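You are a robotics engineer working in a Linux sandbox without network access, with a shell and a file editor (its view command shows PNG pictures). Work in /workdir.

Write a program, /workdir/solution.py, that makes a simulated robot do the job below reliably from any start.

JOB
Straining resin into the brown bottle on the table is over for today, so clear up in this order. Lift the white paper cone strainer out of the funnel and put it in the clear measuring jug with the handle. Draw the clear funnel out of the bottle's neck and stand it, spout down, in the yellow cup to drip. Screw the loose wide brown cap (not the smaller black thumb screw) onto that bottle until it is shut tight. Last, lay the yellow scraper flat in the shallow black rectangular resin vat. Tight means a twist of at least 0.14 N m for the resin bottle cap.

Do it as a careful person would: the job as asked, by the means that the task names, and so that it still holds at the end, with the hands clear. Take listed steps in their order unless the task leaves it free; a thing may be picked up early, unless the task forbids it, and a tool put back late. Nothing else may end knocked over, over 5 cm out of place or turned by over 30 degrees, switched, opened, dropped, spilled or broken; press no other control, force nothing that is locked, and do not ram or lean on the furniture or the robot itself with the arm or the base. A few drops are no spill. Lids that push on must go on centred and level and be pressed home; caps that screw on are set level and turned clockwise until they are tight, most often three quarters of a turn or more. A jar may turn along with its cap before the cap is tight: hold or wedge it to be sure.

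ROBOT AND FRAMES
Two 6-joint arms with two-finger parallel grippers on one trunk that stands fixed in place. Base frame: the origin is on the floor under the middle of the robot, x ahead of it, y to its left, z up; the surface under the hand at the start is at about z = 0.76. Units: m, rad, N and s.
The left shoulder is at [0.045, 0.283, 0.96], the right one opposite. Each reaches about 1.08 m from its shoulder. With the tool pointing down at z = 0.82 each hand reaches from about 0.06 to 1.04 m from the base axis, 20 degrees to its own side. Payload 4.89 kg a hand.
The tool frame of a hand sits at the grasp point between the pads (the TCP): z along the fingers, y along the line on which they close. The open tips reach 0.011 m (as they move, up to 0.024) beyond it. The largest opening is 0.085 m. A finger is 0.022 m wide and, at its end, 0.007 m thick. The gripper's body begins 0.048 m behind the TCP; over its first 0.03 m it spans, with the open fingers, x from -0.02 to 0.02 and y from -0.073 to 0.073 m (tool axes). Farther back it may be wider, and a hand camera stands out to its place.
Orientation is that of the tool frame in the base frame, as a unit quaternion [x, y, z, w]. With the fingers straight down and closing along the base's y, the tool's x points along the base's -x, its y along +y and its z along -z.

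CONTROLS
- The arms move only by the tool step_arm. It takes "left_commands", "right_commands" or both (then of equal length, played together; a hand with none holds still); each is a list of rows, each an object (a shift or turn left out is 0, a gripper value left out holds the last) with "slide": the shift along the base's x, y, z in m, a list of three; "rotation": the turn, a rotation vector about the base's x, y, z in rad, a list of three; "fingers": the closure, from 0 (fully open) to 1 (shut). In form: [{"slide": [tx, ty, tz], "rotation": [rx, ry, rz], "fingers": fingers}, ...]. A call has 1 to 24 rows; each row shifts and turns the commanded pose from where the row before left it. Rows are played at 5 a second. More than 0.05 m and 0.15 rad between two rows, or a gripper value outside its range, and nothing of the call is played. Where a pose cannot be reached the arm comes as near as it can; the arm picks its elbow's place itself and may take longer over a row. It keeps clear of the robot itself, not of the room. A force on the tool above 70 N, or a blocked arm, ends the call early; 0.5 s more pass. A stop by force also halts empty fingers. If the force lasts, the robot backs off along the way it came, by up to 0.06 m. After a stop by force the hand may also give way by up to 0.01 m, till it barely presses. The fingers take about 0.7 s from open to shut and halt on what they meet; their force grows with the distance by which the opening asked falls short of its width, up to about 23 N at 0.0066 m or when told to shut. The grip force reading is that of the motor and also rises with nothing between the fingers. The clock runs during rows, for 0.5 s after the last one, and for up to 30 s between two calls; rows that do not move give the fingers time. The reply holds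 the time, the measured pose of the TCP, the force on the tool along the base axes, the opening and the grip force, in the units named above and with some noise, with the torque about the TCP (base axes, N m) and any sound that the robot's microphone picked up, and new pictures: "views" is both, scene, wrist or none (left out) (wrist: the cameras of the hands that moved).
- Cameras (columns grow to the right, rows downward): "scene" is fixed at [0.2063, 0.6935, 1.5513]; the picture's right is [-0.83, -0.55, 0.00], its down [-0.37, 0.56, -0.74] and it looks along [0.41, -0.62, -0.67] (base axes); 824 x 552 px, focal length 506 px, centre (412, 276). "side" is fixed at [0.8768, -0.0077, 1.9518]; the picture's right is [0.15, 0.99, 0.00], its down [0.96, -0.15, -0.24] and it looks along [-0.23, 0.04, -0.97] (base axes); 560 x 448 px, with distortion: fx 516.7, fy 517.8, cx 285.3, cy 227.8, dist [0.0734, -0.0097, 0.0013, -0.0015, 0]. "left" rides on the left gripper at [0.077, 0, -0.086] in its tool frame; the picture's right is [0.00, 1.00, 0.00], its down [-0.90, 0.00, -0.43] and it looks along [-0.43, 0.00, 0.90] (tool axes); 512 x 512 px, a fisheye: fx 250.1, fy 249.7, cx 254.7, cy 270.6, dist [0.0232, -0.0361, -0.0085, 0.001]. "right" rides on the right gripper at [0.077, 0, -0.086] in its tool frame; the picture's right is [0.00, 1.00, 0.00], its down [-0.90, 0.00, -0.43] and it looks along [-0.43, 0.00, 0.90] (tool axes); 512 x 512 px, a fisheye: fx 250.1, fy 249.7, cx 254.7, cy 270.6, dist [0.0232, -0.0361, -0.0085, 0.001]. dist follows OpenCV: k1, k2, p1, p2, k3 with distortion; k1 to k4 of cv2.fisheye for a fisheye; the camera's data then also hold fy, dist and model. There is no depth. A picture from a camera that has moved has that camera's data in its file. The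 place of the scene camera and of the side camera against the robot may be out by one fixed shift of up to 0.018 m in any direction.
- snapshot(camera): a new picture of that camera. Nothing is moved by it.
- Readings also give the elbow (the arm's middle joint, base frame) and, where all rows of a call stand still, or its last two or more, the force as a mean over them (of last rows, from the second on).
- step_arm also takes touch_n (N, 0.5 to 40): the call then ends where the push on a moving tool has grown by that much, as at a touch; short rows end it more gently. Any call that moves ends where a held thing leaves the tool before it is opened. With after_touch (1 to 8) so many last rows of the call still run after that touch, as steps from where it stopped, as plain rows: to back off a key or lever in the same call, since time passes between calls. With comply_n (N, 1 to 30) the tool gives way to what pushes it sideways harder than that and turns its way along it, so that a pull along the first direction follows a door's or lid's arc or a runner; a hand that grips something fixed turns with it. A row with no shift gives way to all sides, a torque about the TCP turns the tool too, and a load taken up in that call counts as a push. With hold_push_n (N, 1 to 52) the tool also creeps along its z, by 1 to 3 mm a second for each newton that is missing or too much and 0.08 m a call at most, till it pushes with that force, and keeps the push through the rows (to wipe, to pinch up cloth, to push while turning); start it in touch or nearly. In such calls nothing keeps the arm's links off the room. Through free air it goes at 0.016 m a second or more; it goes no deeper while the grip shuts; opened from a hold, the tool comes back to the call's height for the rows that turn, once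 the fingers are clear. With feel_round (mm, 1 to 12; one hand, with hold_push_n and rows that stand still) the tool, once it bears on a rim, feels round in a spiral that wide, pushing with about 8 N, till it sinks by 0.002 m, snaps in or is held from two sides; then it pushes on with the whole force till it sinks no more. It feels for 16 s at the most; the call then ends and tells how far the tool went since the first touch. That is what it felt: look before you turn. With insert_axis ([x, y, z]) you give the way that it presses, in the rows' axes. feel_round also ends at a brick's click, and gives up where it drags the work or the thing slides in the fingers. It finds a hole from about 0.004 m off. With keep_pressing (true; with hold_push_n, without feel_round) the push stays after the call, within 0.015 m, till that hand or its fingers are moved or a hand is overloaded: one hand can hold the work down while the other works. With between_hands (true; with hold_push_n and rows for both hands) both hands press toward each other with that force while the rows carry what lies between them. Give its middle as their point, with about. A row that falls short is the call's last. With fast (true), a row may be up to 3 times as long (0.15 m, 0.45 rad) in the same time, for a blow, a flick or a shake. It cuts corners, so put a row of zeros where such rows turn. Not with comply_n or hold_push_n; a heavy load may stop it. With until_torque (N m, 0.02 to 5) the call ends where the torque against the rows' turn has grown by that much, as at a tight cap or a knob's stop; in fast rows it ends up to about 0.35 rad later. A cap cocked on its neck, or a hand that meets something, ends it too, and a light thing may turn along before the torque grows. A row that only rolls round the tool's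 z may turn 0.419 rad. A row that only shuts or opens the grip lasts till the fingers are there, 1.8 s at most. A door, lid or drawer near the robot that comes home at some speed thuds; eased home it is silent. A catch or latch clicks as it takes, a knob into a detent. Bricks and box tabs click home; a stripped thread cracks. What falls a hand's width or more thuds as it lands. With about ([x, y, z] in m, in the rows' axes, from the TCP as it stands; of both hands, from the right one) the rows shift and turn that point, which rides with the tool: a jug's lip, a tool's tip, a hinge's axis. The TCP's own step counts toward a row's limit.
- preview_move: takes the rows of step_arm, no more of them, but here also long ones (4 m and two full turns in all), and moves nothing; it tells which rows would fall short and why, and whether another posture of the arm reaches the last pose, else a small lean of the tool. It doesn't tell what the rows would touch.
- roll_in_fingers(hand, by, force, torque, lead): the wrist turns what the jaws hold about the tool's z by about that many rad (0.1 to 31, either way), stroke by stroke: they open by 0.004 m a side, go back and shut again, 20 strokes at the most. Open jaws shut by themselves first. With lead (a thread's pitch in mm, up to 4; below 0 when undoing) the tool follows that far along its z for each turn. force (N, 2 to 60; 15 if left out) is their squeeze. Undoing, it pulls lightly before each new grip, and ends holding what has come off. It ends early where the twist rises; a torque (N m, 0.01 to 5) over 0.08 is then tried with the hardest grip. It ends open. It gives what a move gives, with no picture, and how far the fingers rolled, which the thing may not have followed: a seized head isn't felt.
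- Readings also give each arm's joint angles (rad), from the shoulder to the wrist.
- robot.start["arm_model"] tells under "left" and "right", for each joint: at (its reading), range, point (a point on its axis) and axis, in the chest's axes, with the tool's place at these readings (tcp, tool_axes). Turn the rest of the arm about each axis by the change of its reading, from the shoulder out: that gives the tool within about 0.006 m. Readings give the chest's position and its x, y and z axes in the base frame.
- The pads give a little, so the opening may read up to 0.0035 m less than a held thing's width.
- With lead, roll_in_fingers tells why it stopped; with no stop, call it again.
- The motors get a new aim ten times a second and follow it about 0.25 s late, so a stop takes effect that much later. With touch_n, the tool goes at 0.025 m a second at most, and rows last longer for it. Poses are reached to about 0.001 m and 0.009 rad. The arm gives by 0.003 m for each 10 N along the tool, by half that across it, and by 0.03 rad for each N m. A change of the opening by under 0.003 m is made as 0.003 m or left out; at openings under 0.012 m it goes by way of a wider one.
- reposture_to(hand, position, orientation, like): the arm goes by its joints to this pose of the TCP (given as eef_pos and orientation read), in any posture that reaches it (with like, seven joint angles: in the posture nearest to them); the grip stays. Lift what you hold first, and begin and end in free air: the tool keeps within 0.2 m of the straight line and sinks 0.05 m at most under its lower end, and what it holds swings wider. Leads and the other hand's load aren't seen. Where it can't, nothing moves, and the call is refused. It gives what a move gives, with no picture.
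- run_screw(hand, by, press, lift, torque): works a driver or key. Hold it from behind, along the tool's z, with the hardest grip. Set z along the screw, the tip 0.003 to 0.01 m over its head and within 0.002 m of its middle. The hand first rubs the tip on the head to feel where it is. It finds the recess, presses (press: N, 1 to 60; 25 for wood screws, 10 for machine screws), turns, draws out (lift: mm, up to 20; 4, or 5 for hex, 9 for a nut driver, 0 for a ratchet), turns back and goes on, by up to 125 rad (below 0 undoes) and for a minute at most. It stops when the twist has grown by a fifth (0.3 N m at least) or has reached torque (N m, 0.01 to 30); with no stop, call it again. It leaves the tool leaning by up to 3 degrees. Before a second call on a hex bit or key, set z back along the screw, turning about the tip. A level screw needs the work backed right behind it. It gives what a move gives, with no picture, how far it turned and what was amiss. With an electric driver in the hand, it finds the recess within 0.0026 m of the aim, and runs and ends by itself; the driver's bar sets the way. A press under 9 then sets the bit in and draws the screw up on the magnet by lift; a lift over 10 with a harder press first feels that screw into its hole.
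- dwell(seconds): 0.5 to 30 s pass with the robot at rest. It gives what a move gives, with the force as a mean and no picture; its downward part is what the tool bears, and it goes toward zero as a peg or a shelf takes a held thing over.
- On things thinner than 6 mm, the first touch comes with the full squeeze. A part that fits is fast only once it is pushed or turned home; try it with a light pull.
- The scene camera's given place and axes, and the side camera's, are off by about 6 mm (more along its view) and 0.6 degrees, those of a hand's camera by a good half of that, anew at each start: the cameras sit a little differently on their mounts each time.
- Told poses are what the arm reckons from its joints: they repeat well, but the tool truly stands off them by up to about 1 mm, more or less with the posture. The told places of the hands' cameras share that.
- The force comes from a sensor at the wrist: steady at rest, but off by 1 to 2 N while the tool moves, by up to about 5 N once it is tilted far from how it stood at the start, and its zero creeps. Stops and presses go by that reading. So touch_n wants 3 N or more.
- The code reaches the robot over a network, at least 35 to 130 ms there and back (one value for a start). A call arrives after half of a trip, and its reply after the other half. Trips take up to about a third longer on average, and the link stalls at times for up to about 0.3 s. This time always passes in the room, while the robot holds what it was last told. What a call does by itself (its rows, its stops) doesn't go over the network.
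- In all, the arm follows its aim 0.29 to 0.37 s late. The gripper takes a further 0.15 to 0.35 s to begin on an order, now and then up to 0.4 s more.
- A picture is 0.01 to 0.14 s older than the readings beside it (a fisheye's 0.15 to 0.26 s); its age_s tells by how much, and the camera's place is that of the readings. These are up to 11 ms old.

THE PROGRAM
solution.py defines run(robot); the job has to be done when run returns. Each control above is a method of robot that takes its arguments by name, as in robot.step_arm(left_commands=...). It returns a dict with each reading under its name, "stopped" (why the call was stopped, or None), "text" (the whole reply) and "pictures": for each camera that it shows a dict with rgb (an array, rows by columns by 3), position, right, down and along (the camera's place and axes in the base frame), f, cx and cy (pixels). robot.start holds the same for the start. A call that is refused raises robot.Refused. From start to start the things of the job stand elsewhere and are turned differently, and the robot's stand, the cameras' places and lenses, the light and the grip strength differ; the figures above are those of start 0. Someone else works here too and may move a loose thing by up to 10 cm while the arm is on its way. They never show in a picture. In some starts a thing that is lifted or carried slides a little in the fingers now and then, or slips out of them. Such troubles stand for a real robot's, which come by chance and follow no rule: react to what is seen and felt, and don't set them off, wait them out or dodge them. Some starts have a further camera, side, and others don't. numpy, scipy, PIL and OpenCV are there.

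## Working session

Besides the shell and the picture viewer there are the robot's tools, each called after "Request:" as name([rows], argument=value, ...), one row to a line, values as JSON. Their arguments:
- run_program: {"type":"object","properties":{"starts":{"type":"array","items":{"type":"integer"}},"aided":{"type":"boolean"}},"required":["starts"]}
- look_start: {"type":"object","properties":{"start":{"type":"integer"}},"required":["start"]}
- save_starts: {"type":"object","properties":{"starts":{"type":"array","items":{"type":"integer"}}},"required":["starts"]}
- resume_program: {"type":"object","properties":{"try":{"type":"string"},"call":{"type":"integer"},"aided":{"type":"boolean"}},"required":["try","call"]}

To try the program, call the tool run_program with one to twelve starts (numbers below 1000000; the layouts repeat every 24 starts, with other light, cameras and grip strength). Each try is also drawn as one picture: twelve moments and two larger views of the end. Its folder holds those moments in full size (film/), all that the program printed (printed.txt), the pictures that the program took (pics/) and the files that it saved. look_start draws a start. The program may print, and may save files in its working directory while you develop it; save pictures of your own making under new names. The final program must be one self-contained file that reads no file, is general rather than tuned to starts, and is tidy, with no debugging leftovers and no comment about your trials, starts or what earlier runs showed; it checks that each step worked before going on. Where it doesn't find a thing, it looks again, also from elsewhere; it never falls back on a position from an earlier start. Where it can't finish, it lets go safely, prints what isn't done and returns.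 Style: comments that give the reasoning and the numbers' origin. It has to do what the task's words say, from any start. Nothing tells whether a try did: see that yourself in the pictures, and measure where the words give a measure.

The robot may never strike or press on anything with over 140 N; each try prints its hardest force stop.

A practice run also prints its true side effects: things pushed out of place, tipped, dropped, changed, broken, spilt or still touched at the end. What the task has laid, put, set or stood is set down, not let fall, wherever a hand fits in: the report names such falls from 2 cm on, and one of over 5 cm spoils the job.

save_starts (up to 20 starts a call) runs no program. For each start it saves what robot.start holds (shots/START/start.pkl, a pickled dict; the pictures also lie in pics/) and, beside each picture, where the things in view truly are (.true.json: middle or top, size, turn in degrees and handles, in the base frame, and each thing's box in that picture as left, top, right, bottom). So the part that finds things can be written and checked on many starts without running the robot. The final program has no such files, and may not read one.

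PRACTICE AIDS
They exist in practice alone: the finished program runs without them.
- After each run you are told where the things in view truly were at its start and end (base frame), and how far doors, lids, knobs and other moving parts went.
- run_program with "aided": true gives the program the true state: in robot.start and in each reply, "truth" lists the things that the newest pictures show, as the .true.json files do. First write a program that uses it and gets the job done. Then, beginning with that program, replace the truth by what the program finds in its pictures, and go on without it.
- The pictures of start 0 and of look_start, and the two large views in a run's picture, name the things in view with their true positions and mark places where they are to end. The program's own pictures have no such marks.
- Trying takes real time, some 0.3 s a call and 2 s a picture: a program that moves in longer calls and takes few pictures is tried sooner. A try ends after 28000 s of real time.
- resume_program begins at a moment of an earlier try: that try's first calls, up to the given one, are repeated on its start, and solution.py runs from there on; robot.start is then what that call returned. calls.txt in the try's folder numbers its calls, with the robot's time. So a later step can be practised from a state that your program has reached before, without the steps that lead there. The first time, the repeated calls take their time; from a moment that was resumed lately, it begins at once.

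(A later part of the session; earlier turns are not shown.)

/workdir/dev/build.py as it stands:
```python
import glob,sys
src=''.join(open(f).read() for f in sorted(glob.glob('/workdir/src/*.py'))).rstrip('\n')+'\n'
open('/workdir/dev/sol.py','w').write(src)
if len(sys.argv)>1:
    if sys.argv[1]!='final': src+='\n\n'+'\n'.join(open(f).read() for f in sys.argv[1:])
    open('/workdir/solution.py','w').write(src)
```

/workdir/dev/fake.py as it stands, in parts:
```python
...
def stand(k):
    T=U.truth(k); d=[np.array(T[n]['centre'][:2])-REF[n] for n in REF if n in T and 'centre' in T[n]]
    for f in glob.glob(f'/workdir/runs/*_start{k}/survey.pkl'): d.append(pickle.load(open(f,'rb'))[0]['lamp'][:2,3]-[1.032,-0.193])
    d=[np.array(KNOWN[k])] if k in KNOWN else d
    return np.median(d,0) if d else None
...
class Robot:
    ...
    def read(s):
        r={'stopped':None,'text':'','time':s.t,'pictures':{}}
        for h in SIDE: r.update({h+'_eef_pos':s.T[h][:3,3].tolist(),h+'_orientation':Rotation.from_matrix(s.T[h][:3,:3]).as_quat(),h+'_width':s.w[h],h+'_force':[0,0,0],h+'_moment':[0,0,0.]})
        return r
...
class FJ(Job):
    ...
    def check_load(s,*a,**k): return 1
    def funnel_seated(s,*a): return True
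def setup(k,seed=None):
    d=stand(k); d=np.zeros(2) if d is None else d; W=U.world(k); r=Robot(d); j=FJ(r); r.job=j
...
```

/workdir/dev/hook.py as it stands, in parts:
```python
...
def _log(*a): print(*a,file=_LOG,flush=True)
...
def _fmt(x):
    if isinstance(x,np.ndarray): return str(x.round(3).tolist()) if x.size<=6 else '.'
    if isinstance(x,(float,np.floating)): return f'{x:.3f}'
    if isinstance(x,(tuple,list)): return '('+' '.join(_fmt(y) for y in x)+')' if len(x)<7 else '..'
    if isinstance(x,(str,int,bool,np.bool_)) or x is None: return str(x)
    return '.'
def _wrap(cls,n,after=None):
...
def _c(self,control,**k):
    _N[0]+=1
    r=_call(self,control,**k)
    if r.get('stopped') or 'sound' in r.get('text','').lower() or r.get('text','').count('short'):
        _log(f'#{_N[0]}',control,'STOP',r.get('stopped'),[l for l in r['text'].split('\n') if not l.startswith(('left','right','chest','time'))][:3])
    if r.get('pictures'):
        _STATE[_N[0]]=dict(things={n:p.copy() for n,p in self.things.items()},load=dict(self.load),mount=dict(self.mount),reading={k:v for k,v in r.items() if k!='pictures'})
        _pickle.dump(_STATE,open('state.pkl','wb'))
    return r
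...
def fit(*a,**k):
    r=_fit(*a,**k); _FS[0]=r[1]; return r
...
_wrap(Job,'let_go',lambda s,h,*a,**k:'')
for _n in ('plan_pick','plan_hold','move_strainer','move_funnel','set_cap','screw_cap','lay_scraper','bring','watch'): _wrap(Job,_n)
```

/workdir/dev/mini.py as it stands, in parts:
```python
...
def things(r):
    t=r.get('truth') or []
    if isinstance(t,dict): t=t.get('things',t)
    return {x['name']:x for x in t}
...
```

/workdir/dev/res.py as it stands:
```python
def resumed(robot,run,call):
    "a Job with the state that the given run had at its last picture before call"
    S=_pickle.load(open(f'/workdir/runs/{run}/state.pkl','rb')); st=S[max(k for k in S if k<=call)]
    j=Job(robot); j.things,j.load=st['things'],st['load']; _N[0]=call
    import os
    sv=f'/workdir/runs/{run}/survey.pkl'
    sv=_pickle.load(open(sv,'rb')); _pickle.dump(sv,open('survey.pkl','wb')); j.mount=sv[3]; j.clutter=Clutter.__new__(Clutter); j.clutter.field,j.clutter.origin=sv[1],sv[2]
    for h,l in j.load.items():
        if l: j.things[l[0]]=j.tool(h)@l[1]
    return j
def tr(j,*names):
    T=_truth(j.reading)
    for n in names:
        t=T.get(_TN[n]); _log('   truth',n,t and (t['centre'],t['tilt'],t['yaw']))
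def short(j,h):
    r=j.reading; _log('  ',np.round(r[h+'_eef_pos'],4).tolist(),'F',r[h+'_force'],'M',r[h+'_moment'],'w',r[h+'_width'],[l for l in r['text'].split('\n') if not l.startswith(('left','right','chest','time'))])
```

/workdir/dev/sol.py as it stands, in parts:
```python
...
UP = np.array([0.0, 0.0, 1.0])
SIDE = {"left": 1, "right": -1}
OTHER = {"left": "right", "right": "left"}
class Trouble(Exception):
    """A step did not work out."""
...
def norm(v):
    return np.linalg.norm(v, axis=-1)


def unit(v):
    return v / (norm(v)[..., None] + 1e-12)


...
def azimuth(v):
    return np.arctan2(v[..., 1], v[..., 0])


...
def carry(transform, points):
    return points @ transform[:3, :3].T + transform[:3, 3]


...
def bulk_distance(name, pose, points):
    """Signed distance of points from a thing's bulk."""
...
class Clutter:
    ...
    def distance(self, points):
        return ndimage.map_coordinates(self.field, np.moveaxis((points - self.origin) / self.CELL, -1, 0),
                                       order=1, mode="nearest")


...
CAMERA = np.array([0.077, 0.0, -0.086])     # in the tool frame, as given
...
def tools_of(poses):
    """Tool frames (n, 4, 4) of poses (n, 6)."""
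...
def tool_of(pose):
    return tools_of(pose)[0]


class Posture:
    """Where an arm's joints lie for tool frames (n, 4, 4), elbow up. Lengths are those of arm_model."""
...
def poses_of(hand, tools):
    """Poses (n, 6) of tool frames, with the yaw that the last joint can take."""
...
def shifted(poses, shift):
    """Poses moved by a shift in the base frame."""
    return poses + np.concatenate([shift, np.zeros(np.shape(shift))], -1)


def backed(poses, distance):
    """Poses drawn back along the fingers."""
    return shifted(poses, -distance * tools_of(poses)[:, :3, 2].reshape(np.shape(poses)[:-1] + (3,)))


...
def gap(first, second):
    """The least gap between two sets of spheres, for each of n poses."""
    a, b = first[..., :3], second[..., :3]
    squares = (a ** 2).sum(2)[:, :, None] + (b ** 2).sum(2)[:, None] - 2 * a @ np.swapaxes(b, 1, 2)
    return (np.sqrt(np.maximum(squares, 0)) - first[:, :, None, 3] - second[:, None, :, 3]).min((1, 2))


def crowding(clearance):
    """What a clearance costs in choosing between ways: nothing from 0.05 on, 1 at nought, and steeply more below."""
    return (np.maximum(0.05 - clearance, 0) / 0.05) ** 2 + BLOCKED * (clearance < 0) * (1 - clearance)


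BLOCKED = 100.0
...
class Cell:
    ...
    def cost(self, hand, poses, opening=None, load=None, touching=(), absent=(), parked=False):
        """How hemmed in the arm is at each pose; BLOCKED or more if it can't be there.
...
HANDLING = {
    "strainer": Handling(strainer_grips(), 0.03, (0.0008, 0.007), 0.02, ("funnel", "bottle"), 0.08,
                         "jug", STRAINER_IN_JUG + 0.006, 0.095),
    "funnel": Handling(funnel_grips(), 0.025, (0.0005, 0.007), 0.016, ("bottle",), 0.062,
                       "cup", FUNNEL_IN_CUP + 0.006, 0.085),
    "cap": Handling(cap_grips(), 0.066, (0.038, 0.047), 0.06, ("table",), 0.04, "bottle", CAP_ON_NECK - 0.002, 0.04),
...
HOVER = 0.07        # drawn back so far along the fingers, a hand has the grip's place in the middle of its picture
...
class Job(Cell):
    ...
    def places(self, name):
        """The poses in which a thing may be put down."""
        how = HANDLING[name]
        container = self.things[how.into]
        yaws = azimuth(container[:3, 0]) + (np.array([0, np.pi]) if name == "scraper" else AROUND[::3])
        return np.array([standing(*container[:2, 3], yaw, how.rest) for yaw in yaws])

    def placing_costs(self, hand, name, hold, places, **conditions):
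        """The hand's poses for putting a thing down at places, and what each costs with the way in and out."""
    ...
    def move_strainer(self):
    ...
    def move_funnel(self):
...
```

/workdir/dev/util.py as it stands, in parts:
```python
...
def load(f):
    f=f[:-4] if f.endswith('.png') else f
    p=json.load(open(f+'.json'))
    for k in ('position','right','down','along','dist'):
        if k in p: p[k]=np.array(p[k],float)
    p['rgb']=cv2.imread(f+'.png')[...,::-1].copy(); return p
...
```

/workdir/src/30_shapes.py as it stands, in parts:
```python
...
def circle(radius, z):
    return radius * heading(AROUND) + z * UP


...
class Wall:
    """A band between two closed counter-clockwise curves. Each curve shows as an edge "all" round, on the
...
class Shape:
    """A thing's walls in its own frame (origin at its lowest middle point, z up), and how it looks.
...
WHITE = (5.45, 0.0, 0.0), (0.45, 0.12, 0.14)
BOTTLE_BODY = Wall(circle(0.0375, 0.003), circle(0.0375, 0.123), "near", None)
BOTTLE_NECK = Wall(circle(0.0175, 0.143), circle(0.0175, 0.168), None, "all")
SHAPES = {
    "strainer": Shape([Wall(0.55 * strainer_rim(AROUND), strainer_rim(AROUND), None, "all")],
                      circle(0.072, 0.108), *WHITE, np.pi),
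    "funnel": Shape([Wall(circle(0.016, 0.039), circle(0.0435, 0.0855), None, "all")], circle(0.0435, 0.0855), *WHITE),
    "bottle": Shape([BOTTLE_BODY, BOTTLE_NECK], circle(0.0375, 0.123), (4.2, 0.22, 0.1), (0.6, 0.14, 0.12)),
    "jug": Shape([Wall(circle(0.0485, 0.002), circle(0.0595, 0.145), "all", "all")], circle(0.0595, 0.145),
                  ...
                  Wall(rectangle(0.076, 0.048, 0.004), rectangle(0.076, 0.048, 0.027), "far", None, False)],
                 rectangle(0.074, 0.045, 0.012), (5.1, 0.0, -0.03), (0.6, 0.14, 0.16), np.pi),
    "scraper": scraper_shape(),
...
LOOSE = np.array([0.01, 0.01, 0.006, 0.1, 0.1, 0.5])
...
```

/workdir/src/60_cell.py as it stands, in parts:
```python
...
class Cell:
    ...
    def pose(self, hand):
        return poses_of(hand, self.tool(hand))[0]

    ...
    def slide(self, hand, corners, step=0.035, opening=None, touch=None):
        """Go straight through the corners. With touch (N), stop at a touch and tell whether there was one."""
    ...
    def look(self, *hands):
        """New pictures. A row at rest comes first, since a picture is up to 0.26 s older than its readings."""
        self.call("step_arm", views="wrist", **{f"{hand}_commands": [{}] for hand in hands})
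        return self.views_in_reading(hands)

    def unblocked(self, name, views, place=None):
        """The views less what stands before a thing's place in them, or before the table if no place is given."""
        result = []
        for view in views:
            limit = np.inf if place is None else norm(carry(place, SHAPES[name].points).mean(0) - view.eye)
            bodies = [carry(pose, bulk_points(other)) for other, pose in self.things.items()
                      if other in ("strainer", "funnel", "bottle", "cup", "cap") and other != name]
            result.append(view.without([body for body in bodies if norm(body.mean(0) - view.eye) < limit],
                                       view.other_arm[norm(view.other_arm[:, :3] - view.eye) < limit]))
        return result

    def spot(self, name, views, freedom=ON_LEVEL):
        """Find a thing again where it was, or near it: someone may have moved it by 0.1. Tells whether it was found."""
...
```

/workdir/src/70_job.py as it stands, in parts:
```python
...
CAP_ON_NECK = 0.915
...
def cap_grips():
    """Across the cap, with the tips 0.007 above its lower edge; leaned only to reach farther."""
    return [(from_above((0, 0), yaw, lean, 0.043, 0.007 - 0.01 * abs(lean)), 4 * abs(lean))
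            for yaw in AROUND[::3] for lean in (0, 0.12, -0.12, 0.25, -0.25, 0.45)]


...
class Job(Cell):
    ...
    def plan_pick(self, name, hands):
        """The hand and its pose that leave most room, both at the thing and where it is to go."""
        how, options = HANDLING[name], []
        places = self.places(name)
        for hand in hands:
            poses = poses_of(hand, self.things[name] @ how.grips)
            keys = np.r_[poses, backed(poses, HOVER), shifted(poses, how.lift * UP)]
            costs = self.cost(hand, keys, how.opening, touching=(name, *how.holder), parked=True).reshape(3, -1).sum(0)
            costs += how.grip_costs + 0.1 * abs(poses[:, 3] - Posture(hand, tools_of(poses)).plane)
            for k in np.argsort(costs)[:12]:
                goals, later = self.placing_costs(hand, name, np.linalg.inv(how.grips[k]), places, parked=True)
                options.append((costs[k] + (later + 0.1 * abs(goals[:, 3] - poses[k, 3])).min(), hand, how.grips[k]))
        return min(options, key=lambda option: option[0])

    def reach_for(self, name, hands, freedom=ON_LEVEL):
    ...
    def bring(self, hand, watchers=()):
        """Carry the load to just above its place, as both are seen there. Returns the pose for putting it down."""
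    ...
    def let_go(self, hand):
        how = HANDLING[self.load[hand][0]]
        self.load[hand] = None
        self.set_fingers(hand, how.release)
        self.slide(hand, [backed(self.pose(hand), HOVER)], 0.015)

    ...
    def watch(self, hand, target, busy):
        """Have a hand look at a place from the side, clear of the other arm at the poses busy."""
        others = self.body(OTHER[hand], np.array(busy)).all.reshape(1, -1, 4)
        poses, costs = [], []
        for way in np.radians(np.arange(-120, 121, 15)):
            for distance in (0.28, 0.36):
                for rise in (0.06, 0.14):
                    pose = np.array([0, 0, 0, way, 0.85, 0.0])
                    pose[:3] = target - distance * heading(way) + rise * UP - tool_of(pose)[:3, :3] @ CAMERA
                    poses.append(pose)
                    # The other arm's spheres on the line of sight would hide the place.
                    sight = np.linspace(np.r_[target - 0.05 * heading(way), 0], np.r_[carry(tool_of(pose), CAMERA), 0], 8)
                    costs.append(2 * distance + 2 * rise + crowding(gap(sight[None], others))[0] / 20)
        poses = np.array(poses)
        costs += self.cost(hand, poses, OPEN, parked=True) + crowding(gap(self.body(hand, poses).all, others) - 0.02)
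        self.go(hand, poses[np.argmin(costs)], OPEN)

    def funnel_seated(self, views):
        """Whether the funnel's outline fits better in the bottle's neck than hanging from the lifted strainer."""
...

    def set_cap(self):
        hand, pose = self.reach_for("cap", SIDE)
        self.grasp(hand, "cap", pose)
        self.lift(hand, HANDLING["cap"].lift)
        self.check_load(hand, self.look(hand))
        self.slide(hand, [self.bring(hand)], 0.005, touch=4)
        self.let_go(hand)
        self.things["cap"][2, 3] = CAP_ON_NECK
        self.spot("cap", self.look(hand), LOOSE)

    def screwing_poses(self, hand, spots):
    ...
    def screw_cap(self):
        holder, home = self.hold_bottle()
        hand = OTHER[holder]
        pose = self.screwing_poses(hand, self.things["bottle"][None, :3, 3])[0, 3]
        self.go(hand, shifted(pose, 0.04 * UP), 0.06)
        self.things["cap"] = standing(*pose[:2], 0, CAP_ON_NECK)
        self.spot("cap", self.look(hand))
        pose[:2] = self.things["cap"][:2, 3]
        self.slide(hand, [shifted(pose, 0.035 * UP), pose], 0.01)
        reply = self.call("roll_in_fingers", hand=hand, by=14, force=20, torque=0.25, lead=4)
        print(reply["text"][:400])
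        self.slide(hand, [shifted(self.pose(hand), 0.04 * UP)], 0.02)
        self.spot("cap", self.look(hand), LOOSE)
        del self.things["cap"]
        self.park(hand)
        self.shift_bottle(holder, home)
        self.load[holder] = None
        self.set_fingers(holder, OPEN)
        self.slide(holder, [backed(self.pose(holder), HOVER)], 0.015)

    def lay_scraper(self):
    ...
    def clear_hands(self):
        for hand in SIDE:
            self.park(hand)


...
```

View /workdir/out/m1.png

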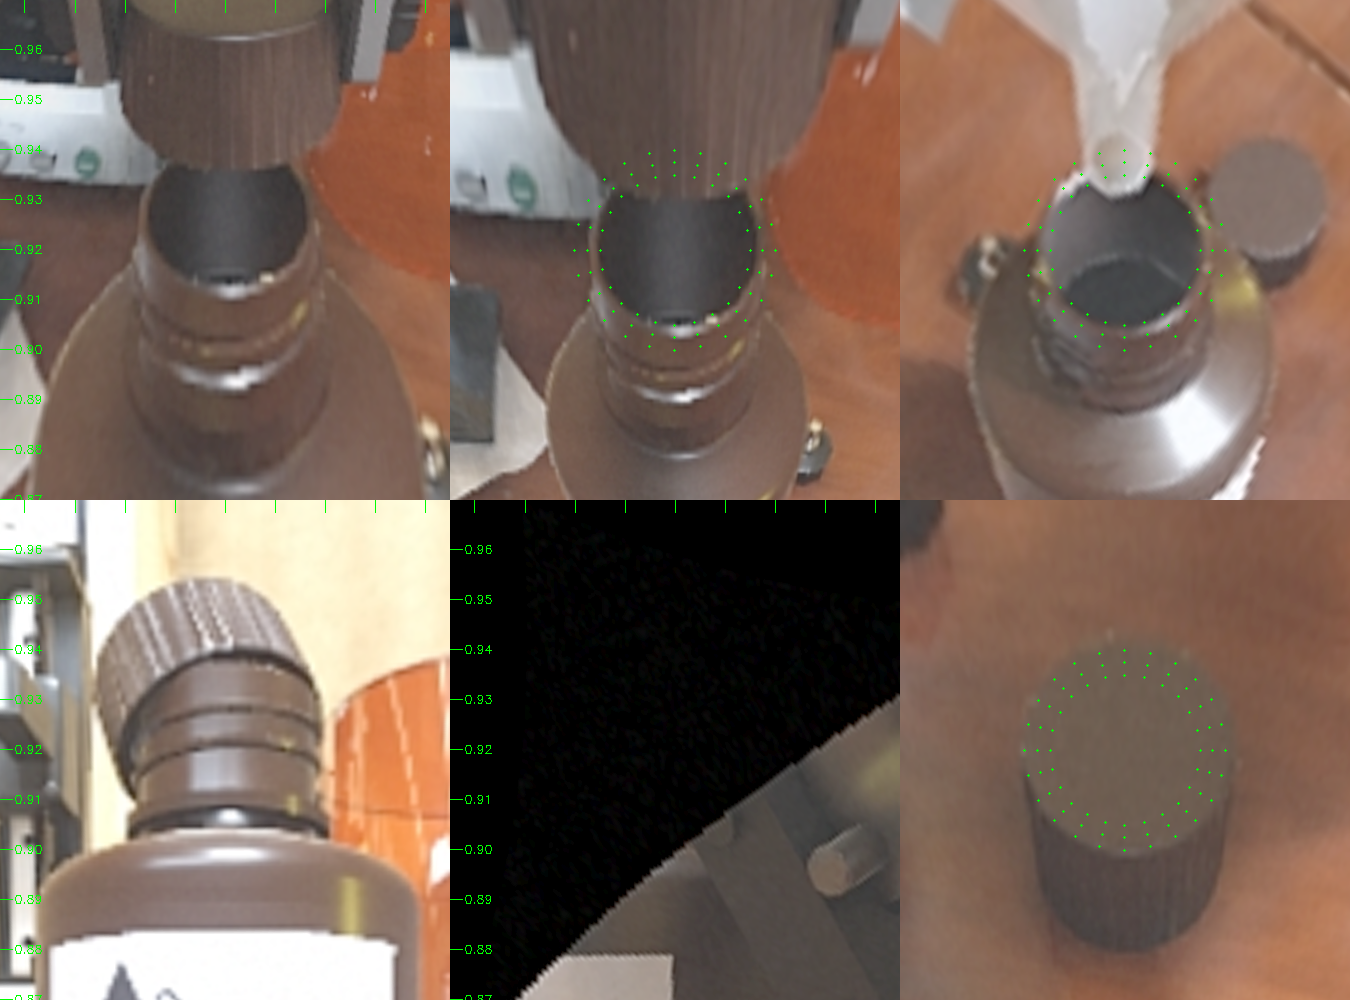

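```bash
cd /workdir; cat > /tmp/t.py <<'E'
src=open('/workdir/dev/fake.py').read().split("if __name__")[0]; exec(src)
def terms(j,hand,pose,opening,load,touching,absent=()):
    body=j.body(hand,pose,opening,load); behind=np.hstack([body.links,body.gripper]); g={'slack':body.slack}
    for name,p in j.things.items():
        if name not in absent and not(load and name==load[0]):
            s=behind if name in touching else body.all; g[name]=(bulk_distance(name,p,s[...,:3])-s[...,3]).min(1)
    g['clut']=(j.clutter.distance(body.all[...,:3])-body.all[...,3]).min(1)
    return g
for k in (6,7,16,15):
    r,j=setup(k); j.stage=''; j.move_strainer(); j.move_funnel(); how=HANDLING['cap']
    print(k,'bottle',j.things['bottle'][:2,3],'cap',j.things['cap'][:2,3],'lamp',j.things['lamp'][:2,3])
    for hand in SIDE:
        poses=poses_of(hand,j.things['cap']@how.grips); keys=np.r_[poses,backed(poses,HOVER),shifted(poses,how.lift*UP)]
        c=j.cost(hand,keys,how.opening,touching=('cap','table'),parked=True).reshape(3,-1).sum(0)
        for li,lean in enumerate((0,0.12,-0.12,0.25,-0.25,0.45)):
            i=np.argmin(c[li::6])*6+li
            goals,later=j.placing_costs(hand,'cap',np.linalg.inv(how.grips[i]),j.places('cap'),parked=True); b=later.argmin()
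            g=terms(j,hand,np.array([goals[b],shifted(goals[b],0.04*UP),backed(goals[b],HOVER)]),0.06,(),('bottle',))
            g2=terms(j,hand,keys[i::len(poses)],0.066,(),('cap',))
            f=lambda g:' '.join(f'{n}:{(v*1000).round().astype(int).tolist()}' for n,v in g.items() if v.min()<0.01)
            print('  ',hand,lean,f'pick {c[i]:.1f}',f(g2),f'| place {later[b]:.1f}',f(g))
E
python /tmp/t.py
```

```text
6 bottle [0.896 0.055] cap [ 0.929 -0.089] lamp [ 1.082 -0.193]
   left 0 pick 430.7 slack:[-186, -202, -194] strainer:[6, 51, 32] | place 339.8 slack:[-50, -73, -93]
   left 0.12 pick 393.0 slack:[-144, -149, -152] strainer:[1, 47, 28] | place 205.0 slack:[16, -7, -10]
   left -0.12 pick 388.7 slack:[-139, -142, -147] strainer:[2, 51, 30] | place 205.5 slack:[14, -9, -12]
   left 0.25 pick 409.3 slack:[-161, -171, -169] strainer:[2, 52, 31] bottle:[8, 21, 9] | place 0.0 
   left -0.25 pick 407.8 slack:[-161, -171, -169] strainer:[2, 52, 31] | place 0.0 
   left 0.45 pick 109.8 strainer:[-34, 21, 2] jug:[8, 42, 48] | place 0.0 
   right 0 pick 321.5 slack:[-31, -48, -39] | place 408.9 slack:[-146, -168, -187] lamp:[2, 5, 24]
   right 0.12 pick 0.6  | place 355.2 slack:[-81, -103, -105]
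   right -0.12 pick 0.7  | place 355.2 slack:[-81, -103, -105]
   right 0.25 pick 0.0  | place 312.3 slack:[-12, -33, -17]
   right -0.25 pick 0.0  | place 312.3 slack:[-12, -33, -17]
   right 0.45 pick 0.0  | place 0.0 
7 bottle [ 0.86  -0.191] cap [ 0.879 -0.039] lamp [ 1.032 -0.143]
   left 0 pick 332.0 slack:[-49, -66, -57] strainer:[8, 52, 33] | place 813.0 slack:[-234, -255, -273] lamp:[-46, -47, -48]
   left 0.12 pick 2.0 slack:[14, 14, 6] | place 738.5 slack:[-169, -189, -191] lamp:[-33, -34, -33]
   left -0.12 pick 2.0 slack:[14, 14, 6] | place 738.5 slack:[-169, -189, -191] lamp:[-33, -34, -33]
   left 0.25 pick 0.1  | place 385.5 slack:[-127, -147, -137] lamp:[10, 3, 11]
   left -0.25 pick 0.1  | place 385.5 slack:[-127, -147, -137] lamp:[10, 3, 11]
   left 0.45 pick 0.4  | place 206.0 slack:[-3, -20, 28]
   right 0 pick 1.7 slack:[23, 5, 14] | place 325.3 lamp:[-46, -47, -48]
   right 0.12 pick 0.0  | place 313.5 lamp:[-23, -26, -22]
   right -0.12 pick 0.0  | place 314.3 lamp:[-24, -27, -24]
   right 0.25 pick 0.0  | place 2.0 lamp:[11, 4, 13]
   right -0.25 pick 0.0  | place 2.3 lamp:[9, 1, 10]
   right 0.45 pick 0.0  | place 0.0 
16 bottle [0.901 0.024] cap [ 0.929 -0.089] lamp [ 1.082 -0.193]
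   left 0 pick 533.0 slack:[-186, -202, -194] strainer:[-6, 24, 11] | place 360.9 slack:[-84, -107, -126]
   left 0.12 pick 479.4 slack:[-124, -122, -131] strainer:[-9, 28, 13] bottle:[5, 24, 13] | place 319.0 slack:[-18, -41, -44]
   left -0.12 pick 478.7 slack:[-124, -122, -131] strainer:[-9, 28, 13] | place 319.4 slack:[-19, -42, -45]
   left 0.25 pick 436.8 slack:[-60, -37, -66] strainer:[-18, 23, 5] bottle:[7, 10, 9] | place 0.2 
   left -0.25 pick 436.4 slack:[-60, -37, -66] strainer:[-18, 23, 5] bottle:[13, 10, 13] | place 0.2 
   left 0.45 pick 310.5 slack:[-6, 39, -8] strainer:[-18, 50, 12] bottle:[5, 14, 5] | place 0.0 
   right 0 pick 322.0 slack:[-31, -48, -39] | place 593.8 slack:[-126, -148, -167] lamp:[-4, 0, 19]
   right 0.12 pick 1.4  | place 342.7 slack:[-61, -83, -85]
   right -0.12 pick 1.5  | place 342.7 slack:[-61, -83, -85]
   right 0.25 pick 0.0  | place 104.5 slack:[8, -13, 3]
   right -0.25 pick 0.3  | place 104.5 slack:[8, -13, 3]
   right 0.45 pick 0.0  | place 0.0 
15 bottle [0.749 0.072] cap [ 0.929 -0.089] lamp [ 1.082 -0.193]
   left 0 pick 429.8 slack:[-186, -202, -194] | place 0.0 
   left 0.12 pick 374.7 slack:[-124, -122, -131] | place 0.0 
   left -0.12 pick 374.7 slack:[-124, -122, -131] | place 0.0 
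   left 0.25 pick 329.9 slack:[-60, -37, -66] | place 0.0 
   left -0.25 pick 329.9 slack:[-60, -37, -66] | place 0.0 
   left 0.45 pick 104.4 bottle:[-16, 25, 24] | place 0.0 
   right 0 pick 321.5 slack:[-31, -48, -39] | place 0.1 
   right 0.12 pick 0.5  | place 0.0 
   right -0.12 pick 0.7  | place 0.0 
   right 0.25 pick 0.0  | place 0.0 
   right -0.25 pick 0.0  | place 0.0 
   right 0.45 pick 0.0  | place 0.0 
```

```bash
cd /workdir; python - <<'E'
import re
def sub(f,a,b):
    s=open(f).read(); assert s.count(a)==1,(f,a,s.count(a)); open(f,'w').write(s.replace(a,b))
sub('src/30_shapes.py','''BOTTLE_BODY = Wall(circle(0.0375, 0.003), circle(0.0375, 0.123), "near", None)
BOTTLE_NECK = Wall(circle(0.0175, 0.143), circle(0.0175, 0.168), None, "all")
''','''BOTTLE_WALLS = [Wall(circle(0.0375, 0.003), circle(0.0375, 0.123), "near", None),         # body
                Wall(circle(0.0187, 0.145), circle(0.0185, 0.166), None, None),           # neck
                Wall(circle(0.016, 0.15), circle(0.016, 0.168), None, "all", False)]      # mouth
''')
sub('src/30_shapes.py','Shape([BOTTLE_BODY, BOTTLE_NECK],','Shape(BOTTLE_WALLS,')
sub('src/30_shapes.py','(5.1, 0.0, -0.03), (0.6, 0.14, 0.16), np.pi)','(5.0, 0.0, -0.06), (0.7, 0.14, 0.18), np.pi)')
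sub('src/60_cell.py','''if other in ("strainer", "funnel", "bottle", "cup", "cap") and other != name]''','''if other in ("strainer", "funnel", "bottle", "cup", "cap", "scraper") and other != name]''')
sub('src/70_job.py','''        how, options = HANDLING[name], []
        places = self.places(name)
        for hand in hands:
            poses = poses_of(hand, self.things[name] @ how.grips)
            keys = np.r_[poses, backed(poses, HOVER), shifted(poses, how.lift * UP)]
            costs = self.cost(hand, keys, how.opening, touching=(name, *how.holder), parked=True).reshape(3, -1).sum(0)
            costs += how.grip_costs + 0.1 * abs(poses[:, 3] - Posture(hand, tools_of(poses)).plane)
            for k in np.argsort(costs)[:12]:
                goals, later = self.placing_costs(hand, name, np.linalg.inv(how.grips[k]), places, parked=True)
                options.append((costs[k] + (later + 0.1 * abs(goals[:, 3] - poses[k, 3])).min(), hand, how.grips[k]))
        return min(options, key=lambda option: option[0])
''','''        how, picks, best = HANDLING[name], [], (np.inf, None, None)
        for hand in hands:
            poses = poses_of(hand, self.things[name] @ how.grips)
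            keys = np.r_[poses, backed(poses, HOVER), shifted(poses, how.lift * UP)]
            costs = self.cost(hand, keys, how.opening, touching=(name, *how.holder), parked=True).reshape(3, -1).sum(0)
            costs += how.grip_costs + 0.1 * abs(poses[:, 3] - Posture(hand, tools_of(poses)).plane)
            picks += zip(costs, [hand] * len(costs), how.grips, poses[:, 3])
        for cost, hand, grip, yaw in sorted(picks, key=lambda pick: pick[0]):
            if cost >= min(best[0], BLOCKED):
                break
            goals, later = self.placing_costs(hand, name, np.linalg.inv(grip), self.places(name), parked=True)
            cost += (later + 0.1 * abs(goals[:, 3] - yaw)).min()
            if cost < best[0]:
                best = cost, hand, grip
        return best
''')
sub('src/70_job.py','for lean in (0, 0.12, -0.12, 0.25, -0.25, 0.45)]','for lean in (0, 0.12, -0.12, 0.25, -0.25, 0.35, -0.35, 0.45)]')
sub('src/70_job.py','''        """Have a hand look at a place from the side, clear of the other arm at the poses busy."""
        others = self.body(OTHER[hand], np.array(busy)).all.reshape(1, -1, 4)
''','''        """Have a hand look at a place from the side, clear of the other arm at the poses busy, and
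        across the line on which that arm's camera looks."""
        others = self.body(OTHER[hand], np.array(busy)).all.reshape(1, -1, 4)
        other_way = azimuth(target - carry(tool_of(busy[0]), CAMERA))
''')
sub('src/70_job.py','''            for distance in (0.28, 0.36):
                for rise in (0.06, 0.14):''','''            for distance in (0.22, 0.28, 0.36):
                for rise in (0.04, 0.08, 0.14):''')
sub('src/70_job.py','''                    costs.append(2 * distance + 2 * rise + crowding(gap(sight[None], others))[0] / 20)''','''                    costs.append(3 * distance + 2 * rise + 2 * np.cos(way - other_way) ** 4
                                 + crowding(gap(sight[None], others))[0] / 20)''')
sub('src/70_job.py','''        self.slide(hand, [self.bring(hand)], 0.005, touch=4)
        self.let_go(hand)
        self.things["cap"][2, 3] = CAP_ON_NECK
        self.spot("cap", self.look(hand), LOOSE)
''','''        seat, other = self.bring(hand), OTHER[hand]
        self.watch(other, self.things["bottle"][:3, 3] + 0.17 * UP, [self.pose(hand), seat, backed(seat, HOVER)])
        for _ in range(6):
            # The cap has about 1 mm of play on the neck.
            for _ in range(4):
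                offset = self.neck_from_cap(self.look(hand, other))
                self.slide(hand, [shifted(self.pose(hand), offset)], 0.01)
                if norm(offset) < 0.0008:
                    break
            above = self.pose(hand)
            self.slide(hand, [np.r_[above[:2], seat[2:]]], 0.004, touch=3)
            if self.pose(hand)[2] < seat[2] + 0.008:        # on the neck's rim it stays 0.013 higher
                break
            self.slide(hand, [above], 0.01)
        else:
            raise Trouble("the cap does not go over the neck")
        self.let_go(hand)
        self.things["cap"][2, 3] = CAP_ON_NECK
        self.spot("cap", self.look(hand, other), LOOSE)
''')
sub('src/70_job.py','''    def set_cap(self):''','''    def neck_from_cap(self, views):
        """The level shift that brings the held cap over the neck.

        Only what lies across each line of sight is used: there a round thing's two flanks give its
        middle, and the camera's own errors are the same for the cap and the neck.
        """
        lines, offsets, freedom = [], [], np.array([0.005, 0.005, 0.002, 1e-5, 1e-5, 1e-5])
        for view in views:
            cap, bottle = (fit(SHAPES[name], self.things[name], self.unblocked(name, [view], self.things[name]),
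                               freedom, 0.005)[0][:3, 3] for name in ("cap", "bottle"))
            lines.append(unit(np.cross(cap - view.eye, UP)))
            offsets.append(lines[-1] @ (bottle - cap))
        return np.linalg.lstsq(lines, offsets, rcond=0.1)[0]

    def set_cap(self):''')
sub('src/70_job.py','''        print(reply["text"][:400])''','''        print(reply["stopped"], reply["text"][-400:])''')
sub('dev/hook.py',"for _n in ('plan_pick',","_wrap(Job,'neck_from_cap',lambda s,*a,**k:'')\nfor _n in ('plan_pick',")
sub('dev/hook.py',"return str(x.round(3).tolist()) if x.size<=6","return str(x.round(4 if abs(x).max()<0.02 else 3).tolist()) if x.size<=6")
sub('dev/fake.py',"    def funnel_seated(s,*a): return True","    def funnel_seated(s,*a): return True\n    def neck_from_cap(s,*a): return np.zeros(3)")
E
cat > /tmp/x.py <<'E'
def run(robot):
    j=resumed(robot,'015_start0',41)
    j.set_cap(); tr(j,'cap','bottle')
    j.screw_cap(); tr(j,'cap','bottle')
    j.lay_scraper(); j.clear_hands()
E
python dev/build.py dev/hook.py dev/res.py /tmp/x.py
```

```text
(no output)
```

Request:
resume_program(try="015_start0", call=41, aided=true)

```text
start 0: the program ran to its end; ended at 268 s after 52 calls; force stops 0; side effects: none; picture: runs/017_start0/film.png
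truly, at the start (base frame, m): paint strainer middle [0.846, 0.03, 0.98], turned -44.0 degrees; measuring jug middle [0.587, 0.436, 0.832], turned 121.0 degrees; funnel middle [0.849, 0.027, 0.934], turned -44.0 degrees; plastic beaker top [0.521, -0.29, 0.764], turned -41.0 degrees; grey resin bottle middle [0.846, 0.03, 0.844], turned -86.0 degrees; plastic scraper middle [0.627, 0.021, 0.765], turned -131.0 degrees; vat top [0.688, -0.312, 0.764], turned 106.0 degrees; plastic cup middle [0.521, -0.29, 0.81], turned -41.0 degrees; resin vat middle [0.688, -0.312, 0.773], turned 106.0 degrees; spray trigger middle [0.871, -0.466, 0.924], turned to -0.0 degrees (shut 0.0, open 26.0)
truly, at the end (base frame, m): paint strainer middle [0.594, 0.424, 0.889], turned -39.0 degrees; measuring jug middle [0.587, 0.436, 0.832], turned 121.0 degrees; funnel middle [0.524, -0.289, 0.835], turned -39.0 degrees; grey resin bottle middle [0.847, 0.029, 0.844], turned -89.0 degrees; plastic scraper middle [0.688, -0.312, 0.767], turned 106.0 degrees; vat top [0.688, -0.312, 0.764], turned 106.0 degrees; plastic cup middle [0.521, -0.29, 0.81], turned -41.0 degrees; wash tub lid middle [0.765, -0.512, 0.852], turned -90.0 degrees
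truly, parts that move: spray trigger turns from 0 (shut) to 26 (open) degrees: -0 at the start, -0 to -0 on the way, -0 at the end; easel back leg turns from 0 (shut) to 34 (open) degrees: -0 at the start, -0 to -0 on the way, -0 at the end; printer carriage slides from -88 (shut) to 55 (open) mm: -0 at the start, -0 to -0 on the way, -0 at the end; right vat clamp turns from 0 (shut) to 90 (open) degrees: 0 at the start, 0 to 0 on the way, 0 at the end; left vat clamp turns from 0 (shut) to 90 (open) degrees: 0 at the start, 0 to 0 on the way, 0 at the end; printer up button slides from 0 (shut) to 2 (open) mm: -0 at the start, -0 to -0 on the way, -0 at the end; printer power switch slides from 0 (shut) to 9 (open) mm: -0 at the start, -0 to -0 on the way, -0 at the end; left table drawer slides from 0 (shut) to 330 (open) mm: 0 at the start, 0 to 0 on the way, 0 at the end
the twist at the wrist rose to the torque asked for force: [0.68, 1.02, -0.67]
right_moment: [-0.12, 0.1, -0.01]
right_width: 0.064
right_finger_force: 0.1
right_joint angles: [0.312, 0.906, 0.0, 0.766, 1.665, 1.56, 0.288]
right_elbow: [0.3759, -0.31, 1.2219]
chest position: [-0.0, -0.0, 0.96]
chest axes: [[1.0, 0.0, 0.0], [0.0, 1.0, 0.0], [0.0, 0.0, 1.0]]
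fingers rolled: 7.906
strokes: 5
stopped: the twist at the wrist rose to the torque asked for
```

```bash
cd /workdir; cat $(ls -d runs/* | tail -1)/log.txt | cut -c1-260
```

```text
#41 t109 plan_pick (cap .) -> (1.162 right .)  
#44 t119 spot (cap [0.05, 0.05, 0.0, 0.0, 0.0, 1.0]) -> True cap [0.878, -0.089, 0.76] tilt 0 yaw 0 | err [-1, 0, 0] tilt 0 yaw -90.0 [(0.82, 0.8)] 
#47 t125 grasp (right cap [0.876, -0.092, 0.788, 0.942, 0.25, -0.0]) -> None w 0.0429 
#49 t127 check_load (right) -> 0.813 cap [0.877, -0.087, 0.799] tilt 1 yaw 0 | err [-1, 1, -1] tilt 0 yaw -90.0 w 0.0429 
#51 t134 check_load (right) -> 0.746 cap [0.845, 0.028, 0.953] tilt 0 yaw -36 | err [0, 1, 0] tilt 1 yaw -126.0 w 0.0429 
#51 t134 spot (bottle) -> True bottle [0.846, 0.031, 0.76] tilt 0 yaw -0 | err [0, 1, 0] tilt 0 yaw -86.0 [(0.7, 0.71), (0.31, 0.53)] 
#52 t134 bring (right) -> [0.842, 0.029, 0.941, 0.312, 0.233, -0.002]  
#53 t138 watch (left [0.846, 0.031, 0.93]) -> None  
#54 t139 neck_from_cap () -> [0.0002, -0.0004, 0.0]  
#56 step_arm STOP stopped in row 11 (right hand): the force on the tool changed by as much as was asked; the commanded pose now lies on the row's line, as far along as the tool got ["stopped in row 11 (right hand): the force on the tool changed by as much as w
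#58 t146 let_go (right) -> None  
#59 t147 spot (cap [0.01, 0.01, 0.006, 0.1, 0.1, 0.5]) -> True cap [0.845, 0.03, 0.915] tilt 1 yaw -36 | err [-1, 1, 0] tilt 0 yaw -126.0 [(0.64, 0.53), (0.63, 0.53)] 
#59 t147 set_cap () -> None  cpu 1.0
   truth cap ([0.845, 0.029, 0.926], 0, -126.0)
   truth bottle ([0.845, 0.029, 0.844], 0, -86.0)
#59 t147 plan_hold (left) -> (3.049 left [0.842, 0.03, 0.85, 0.279, 1.121, 0.0] [-0.047, -0.065, 0.0])  
#59 t147 plan_hold (right) -> (3.141 right [0.842, 0.033, 0.85, -0.279, 1.121, 0.0] [-0.012, 0.038, 0.0])  
#62 t158 spot (bottle) -> True bottle [0.846, 0.029, 0.76] tilt 0 yaw -0 | err [1, 0, 0] tilt 0 yaw -86.0 [(0.61, 0.45), (0.3, 0.57)] 
#68 t173 spot (cap) -> True cap [0.799, -0.036, 0.915] tilt 0 yaw -0 | err [-1, 1, 0] tilt 0 yaw -128.0 [(0.56, 0.69), (0.28, 0.44)] 
#70 roll_in_fingers STOP the twist at the wrist rose to the torque asked for ['fingers rolled: 7.906', 'strokes: 5', 'stopped: the twist at the wrist rose to the torque asked for']
#72 t217 spot (cap [0.01, 0.01, 0.006, 0.1, 0.1, 0.5]) -> True cap [0.798, -0.036, 0.913] tilt 1 yaw 0 | err [-2, 0, 3] tilt 0 yaw 143.0 [(0.71, 0.61), (0.41, 0.42)] 
#76 t228 screw_cap () -> None  cpu 1.5
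   truth cap ([0.847, 0.029, 0.921], 0, 144.0)
   truth bottle ([0.847, 0.029, 0.844], 0, -89.0)
#76 t228 plan_pick (scraper .) -> (0.256 right .)  
#79 t238 spot (scraper [0.05, 0.05, 0.0, 0.0, 0.0, 1.0]) -> True scraper [0.626, 0.022, 0.76] tilt 0 yaw -131 | err [-1, 1, 0] tilt 0 yaw -131.0 [(0.95, 0.61)] 
#82 t244 grasp (right scraper [0.616, 0.01, 0.786, 0.863, 0.0, -0.0]) -> None w 0.0226 
#84 t247 check_load (right) -> 0.802 scraper [0.624, 0.022, 0.812] tilt 1 yaw -131 | err [-2, 0, 2] tilt 0 yaw -131.0 w 0.0226 
#87 t255 check_load (right) -> 0.830 scraper [0.688, -0.312, 0.808] tilt 0 yaw 106 | err [1, 1, 2] tilt 0 yaw 106.0 w 0.0226 
#87 t255 spot (vat) -> True vat [0.688, -0.31, 0.76] tilt 0 yaw 106 | err [0, 2, 0] tilt 0 yaw 106.0 [(0.73, 0.66), (0.26, 0.59)] 
#88 t256 bring (right) -> [0.683, -0.296, 0.787, -1.278, 0.003, 0.004]  
#89 step_arm STOP stopped in row 9 (right hand): the force on the tool changed by as much as was asked; the commanded pose now lies on the row's line, as far along as the tool got ["stopped in row 9 (right hand): the force on the tool changed by as much as was
#91 t262 let_go (right) -> None  
#92 t263 spot (scraper) -> True scraper [0.688, -0.311, 0.764] tilt 0 yaw 107 | err [0, 1, 2] tilt 0 yaw 106.0 [(0.57, 0.65), (0.41, 0.6)] 
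#92 t263 lay_scraper () -> None  cpu 1.5
```

```bash
cd /workdir; sed -i '/print(reply\["stopped"\]/d' src/70_job.py
python - <<'E'
s=open('/workdir/dev/hook.py').read()
a=s.index("    if r.get('stopped') or"); b=s.index("    if r.get('pictures'):")
s=s[:a]+'''    extra=[l for l in r.get('text','').split('\\n') if l and not l.startswith(('left_','right_','chest','time'))]
    if extra:
        if 'as was asked' in extra[0]: extra[0]='touch'
        _log(f'#{_N[0]}',control,'STOP',extra[:4],[np.round(r[h+'_eef_pos'],3).tolist() for h in SIDE if h+'_commands' in k or k.get('hand')==h])
'''+s[b:]
open('/workdir/dev/hook.py','w').write(s)
E
cat > dev/lg.py <<'E'
"compact view of logs: lg.py [-a] run-prefix"
import sys,glob,re
A=sys.argv[1:]; full='-a' in A; A=[a for a in A if a!='-a']
runs=sorted(glob.glob('/workdir/runs/*')); pre=A[0] if A else runs[-1].split('/')[-1][:3]
for r in runs:
    if not r.split('/')[-1].startswith(pre): continue
    print('==',r.split('/')[-1]); plan=[]
    for l in open(r+'/log.txt'):
        l=l.rstrip(); e=re.search(r'err (\[.*?\])',l); big=e and max(map(abs,eval(e.group(1))[:2]))>2
        sc=re.search(r'\[\((\d\.\d+), (\d\.\d+)\)',l); low=sc and float(sc.group(1))*float(sc.group(2))<0.3
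        m=re.search(r'plan_(pick|hold) \((\w+).*-> \((\S+) (\w+)',l)
        if m: plan.append(f'{m.group(2)[:4]}:{m.group(4)[0]}{float(m.group(3)):.1f}')
        ck=re.search(r'check_load.*-> (\d\.\d+)',l)
        if full or 'RAISED' in l or ('STOP' in l and "['touch']" not in l) or 'False' in l or big or low or (ck and float(ck.group(1))<0.35) or 'NOTE' in l:
            print('  ',re.sub(r' \[0\.0[15], 0\.0[15],[^\]]*\]','',l)[:230])
    print('   plan',*plan)
E
python dev/build.py dev/hook.py
```

```text
(no output)
```

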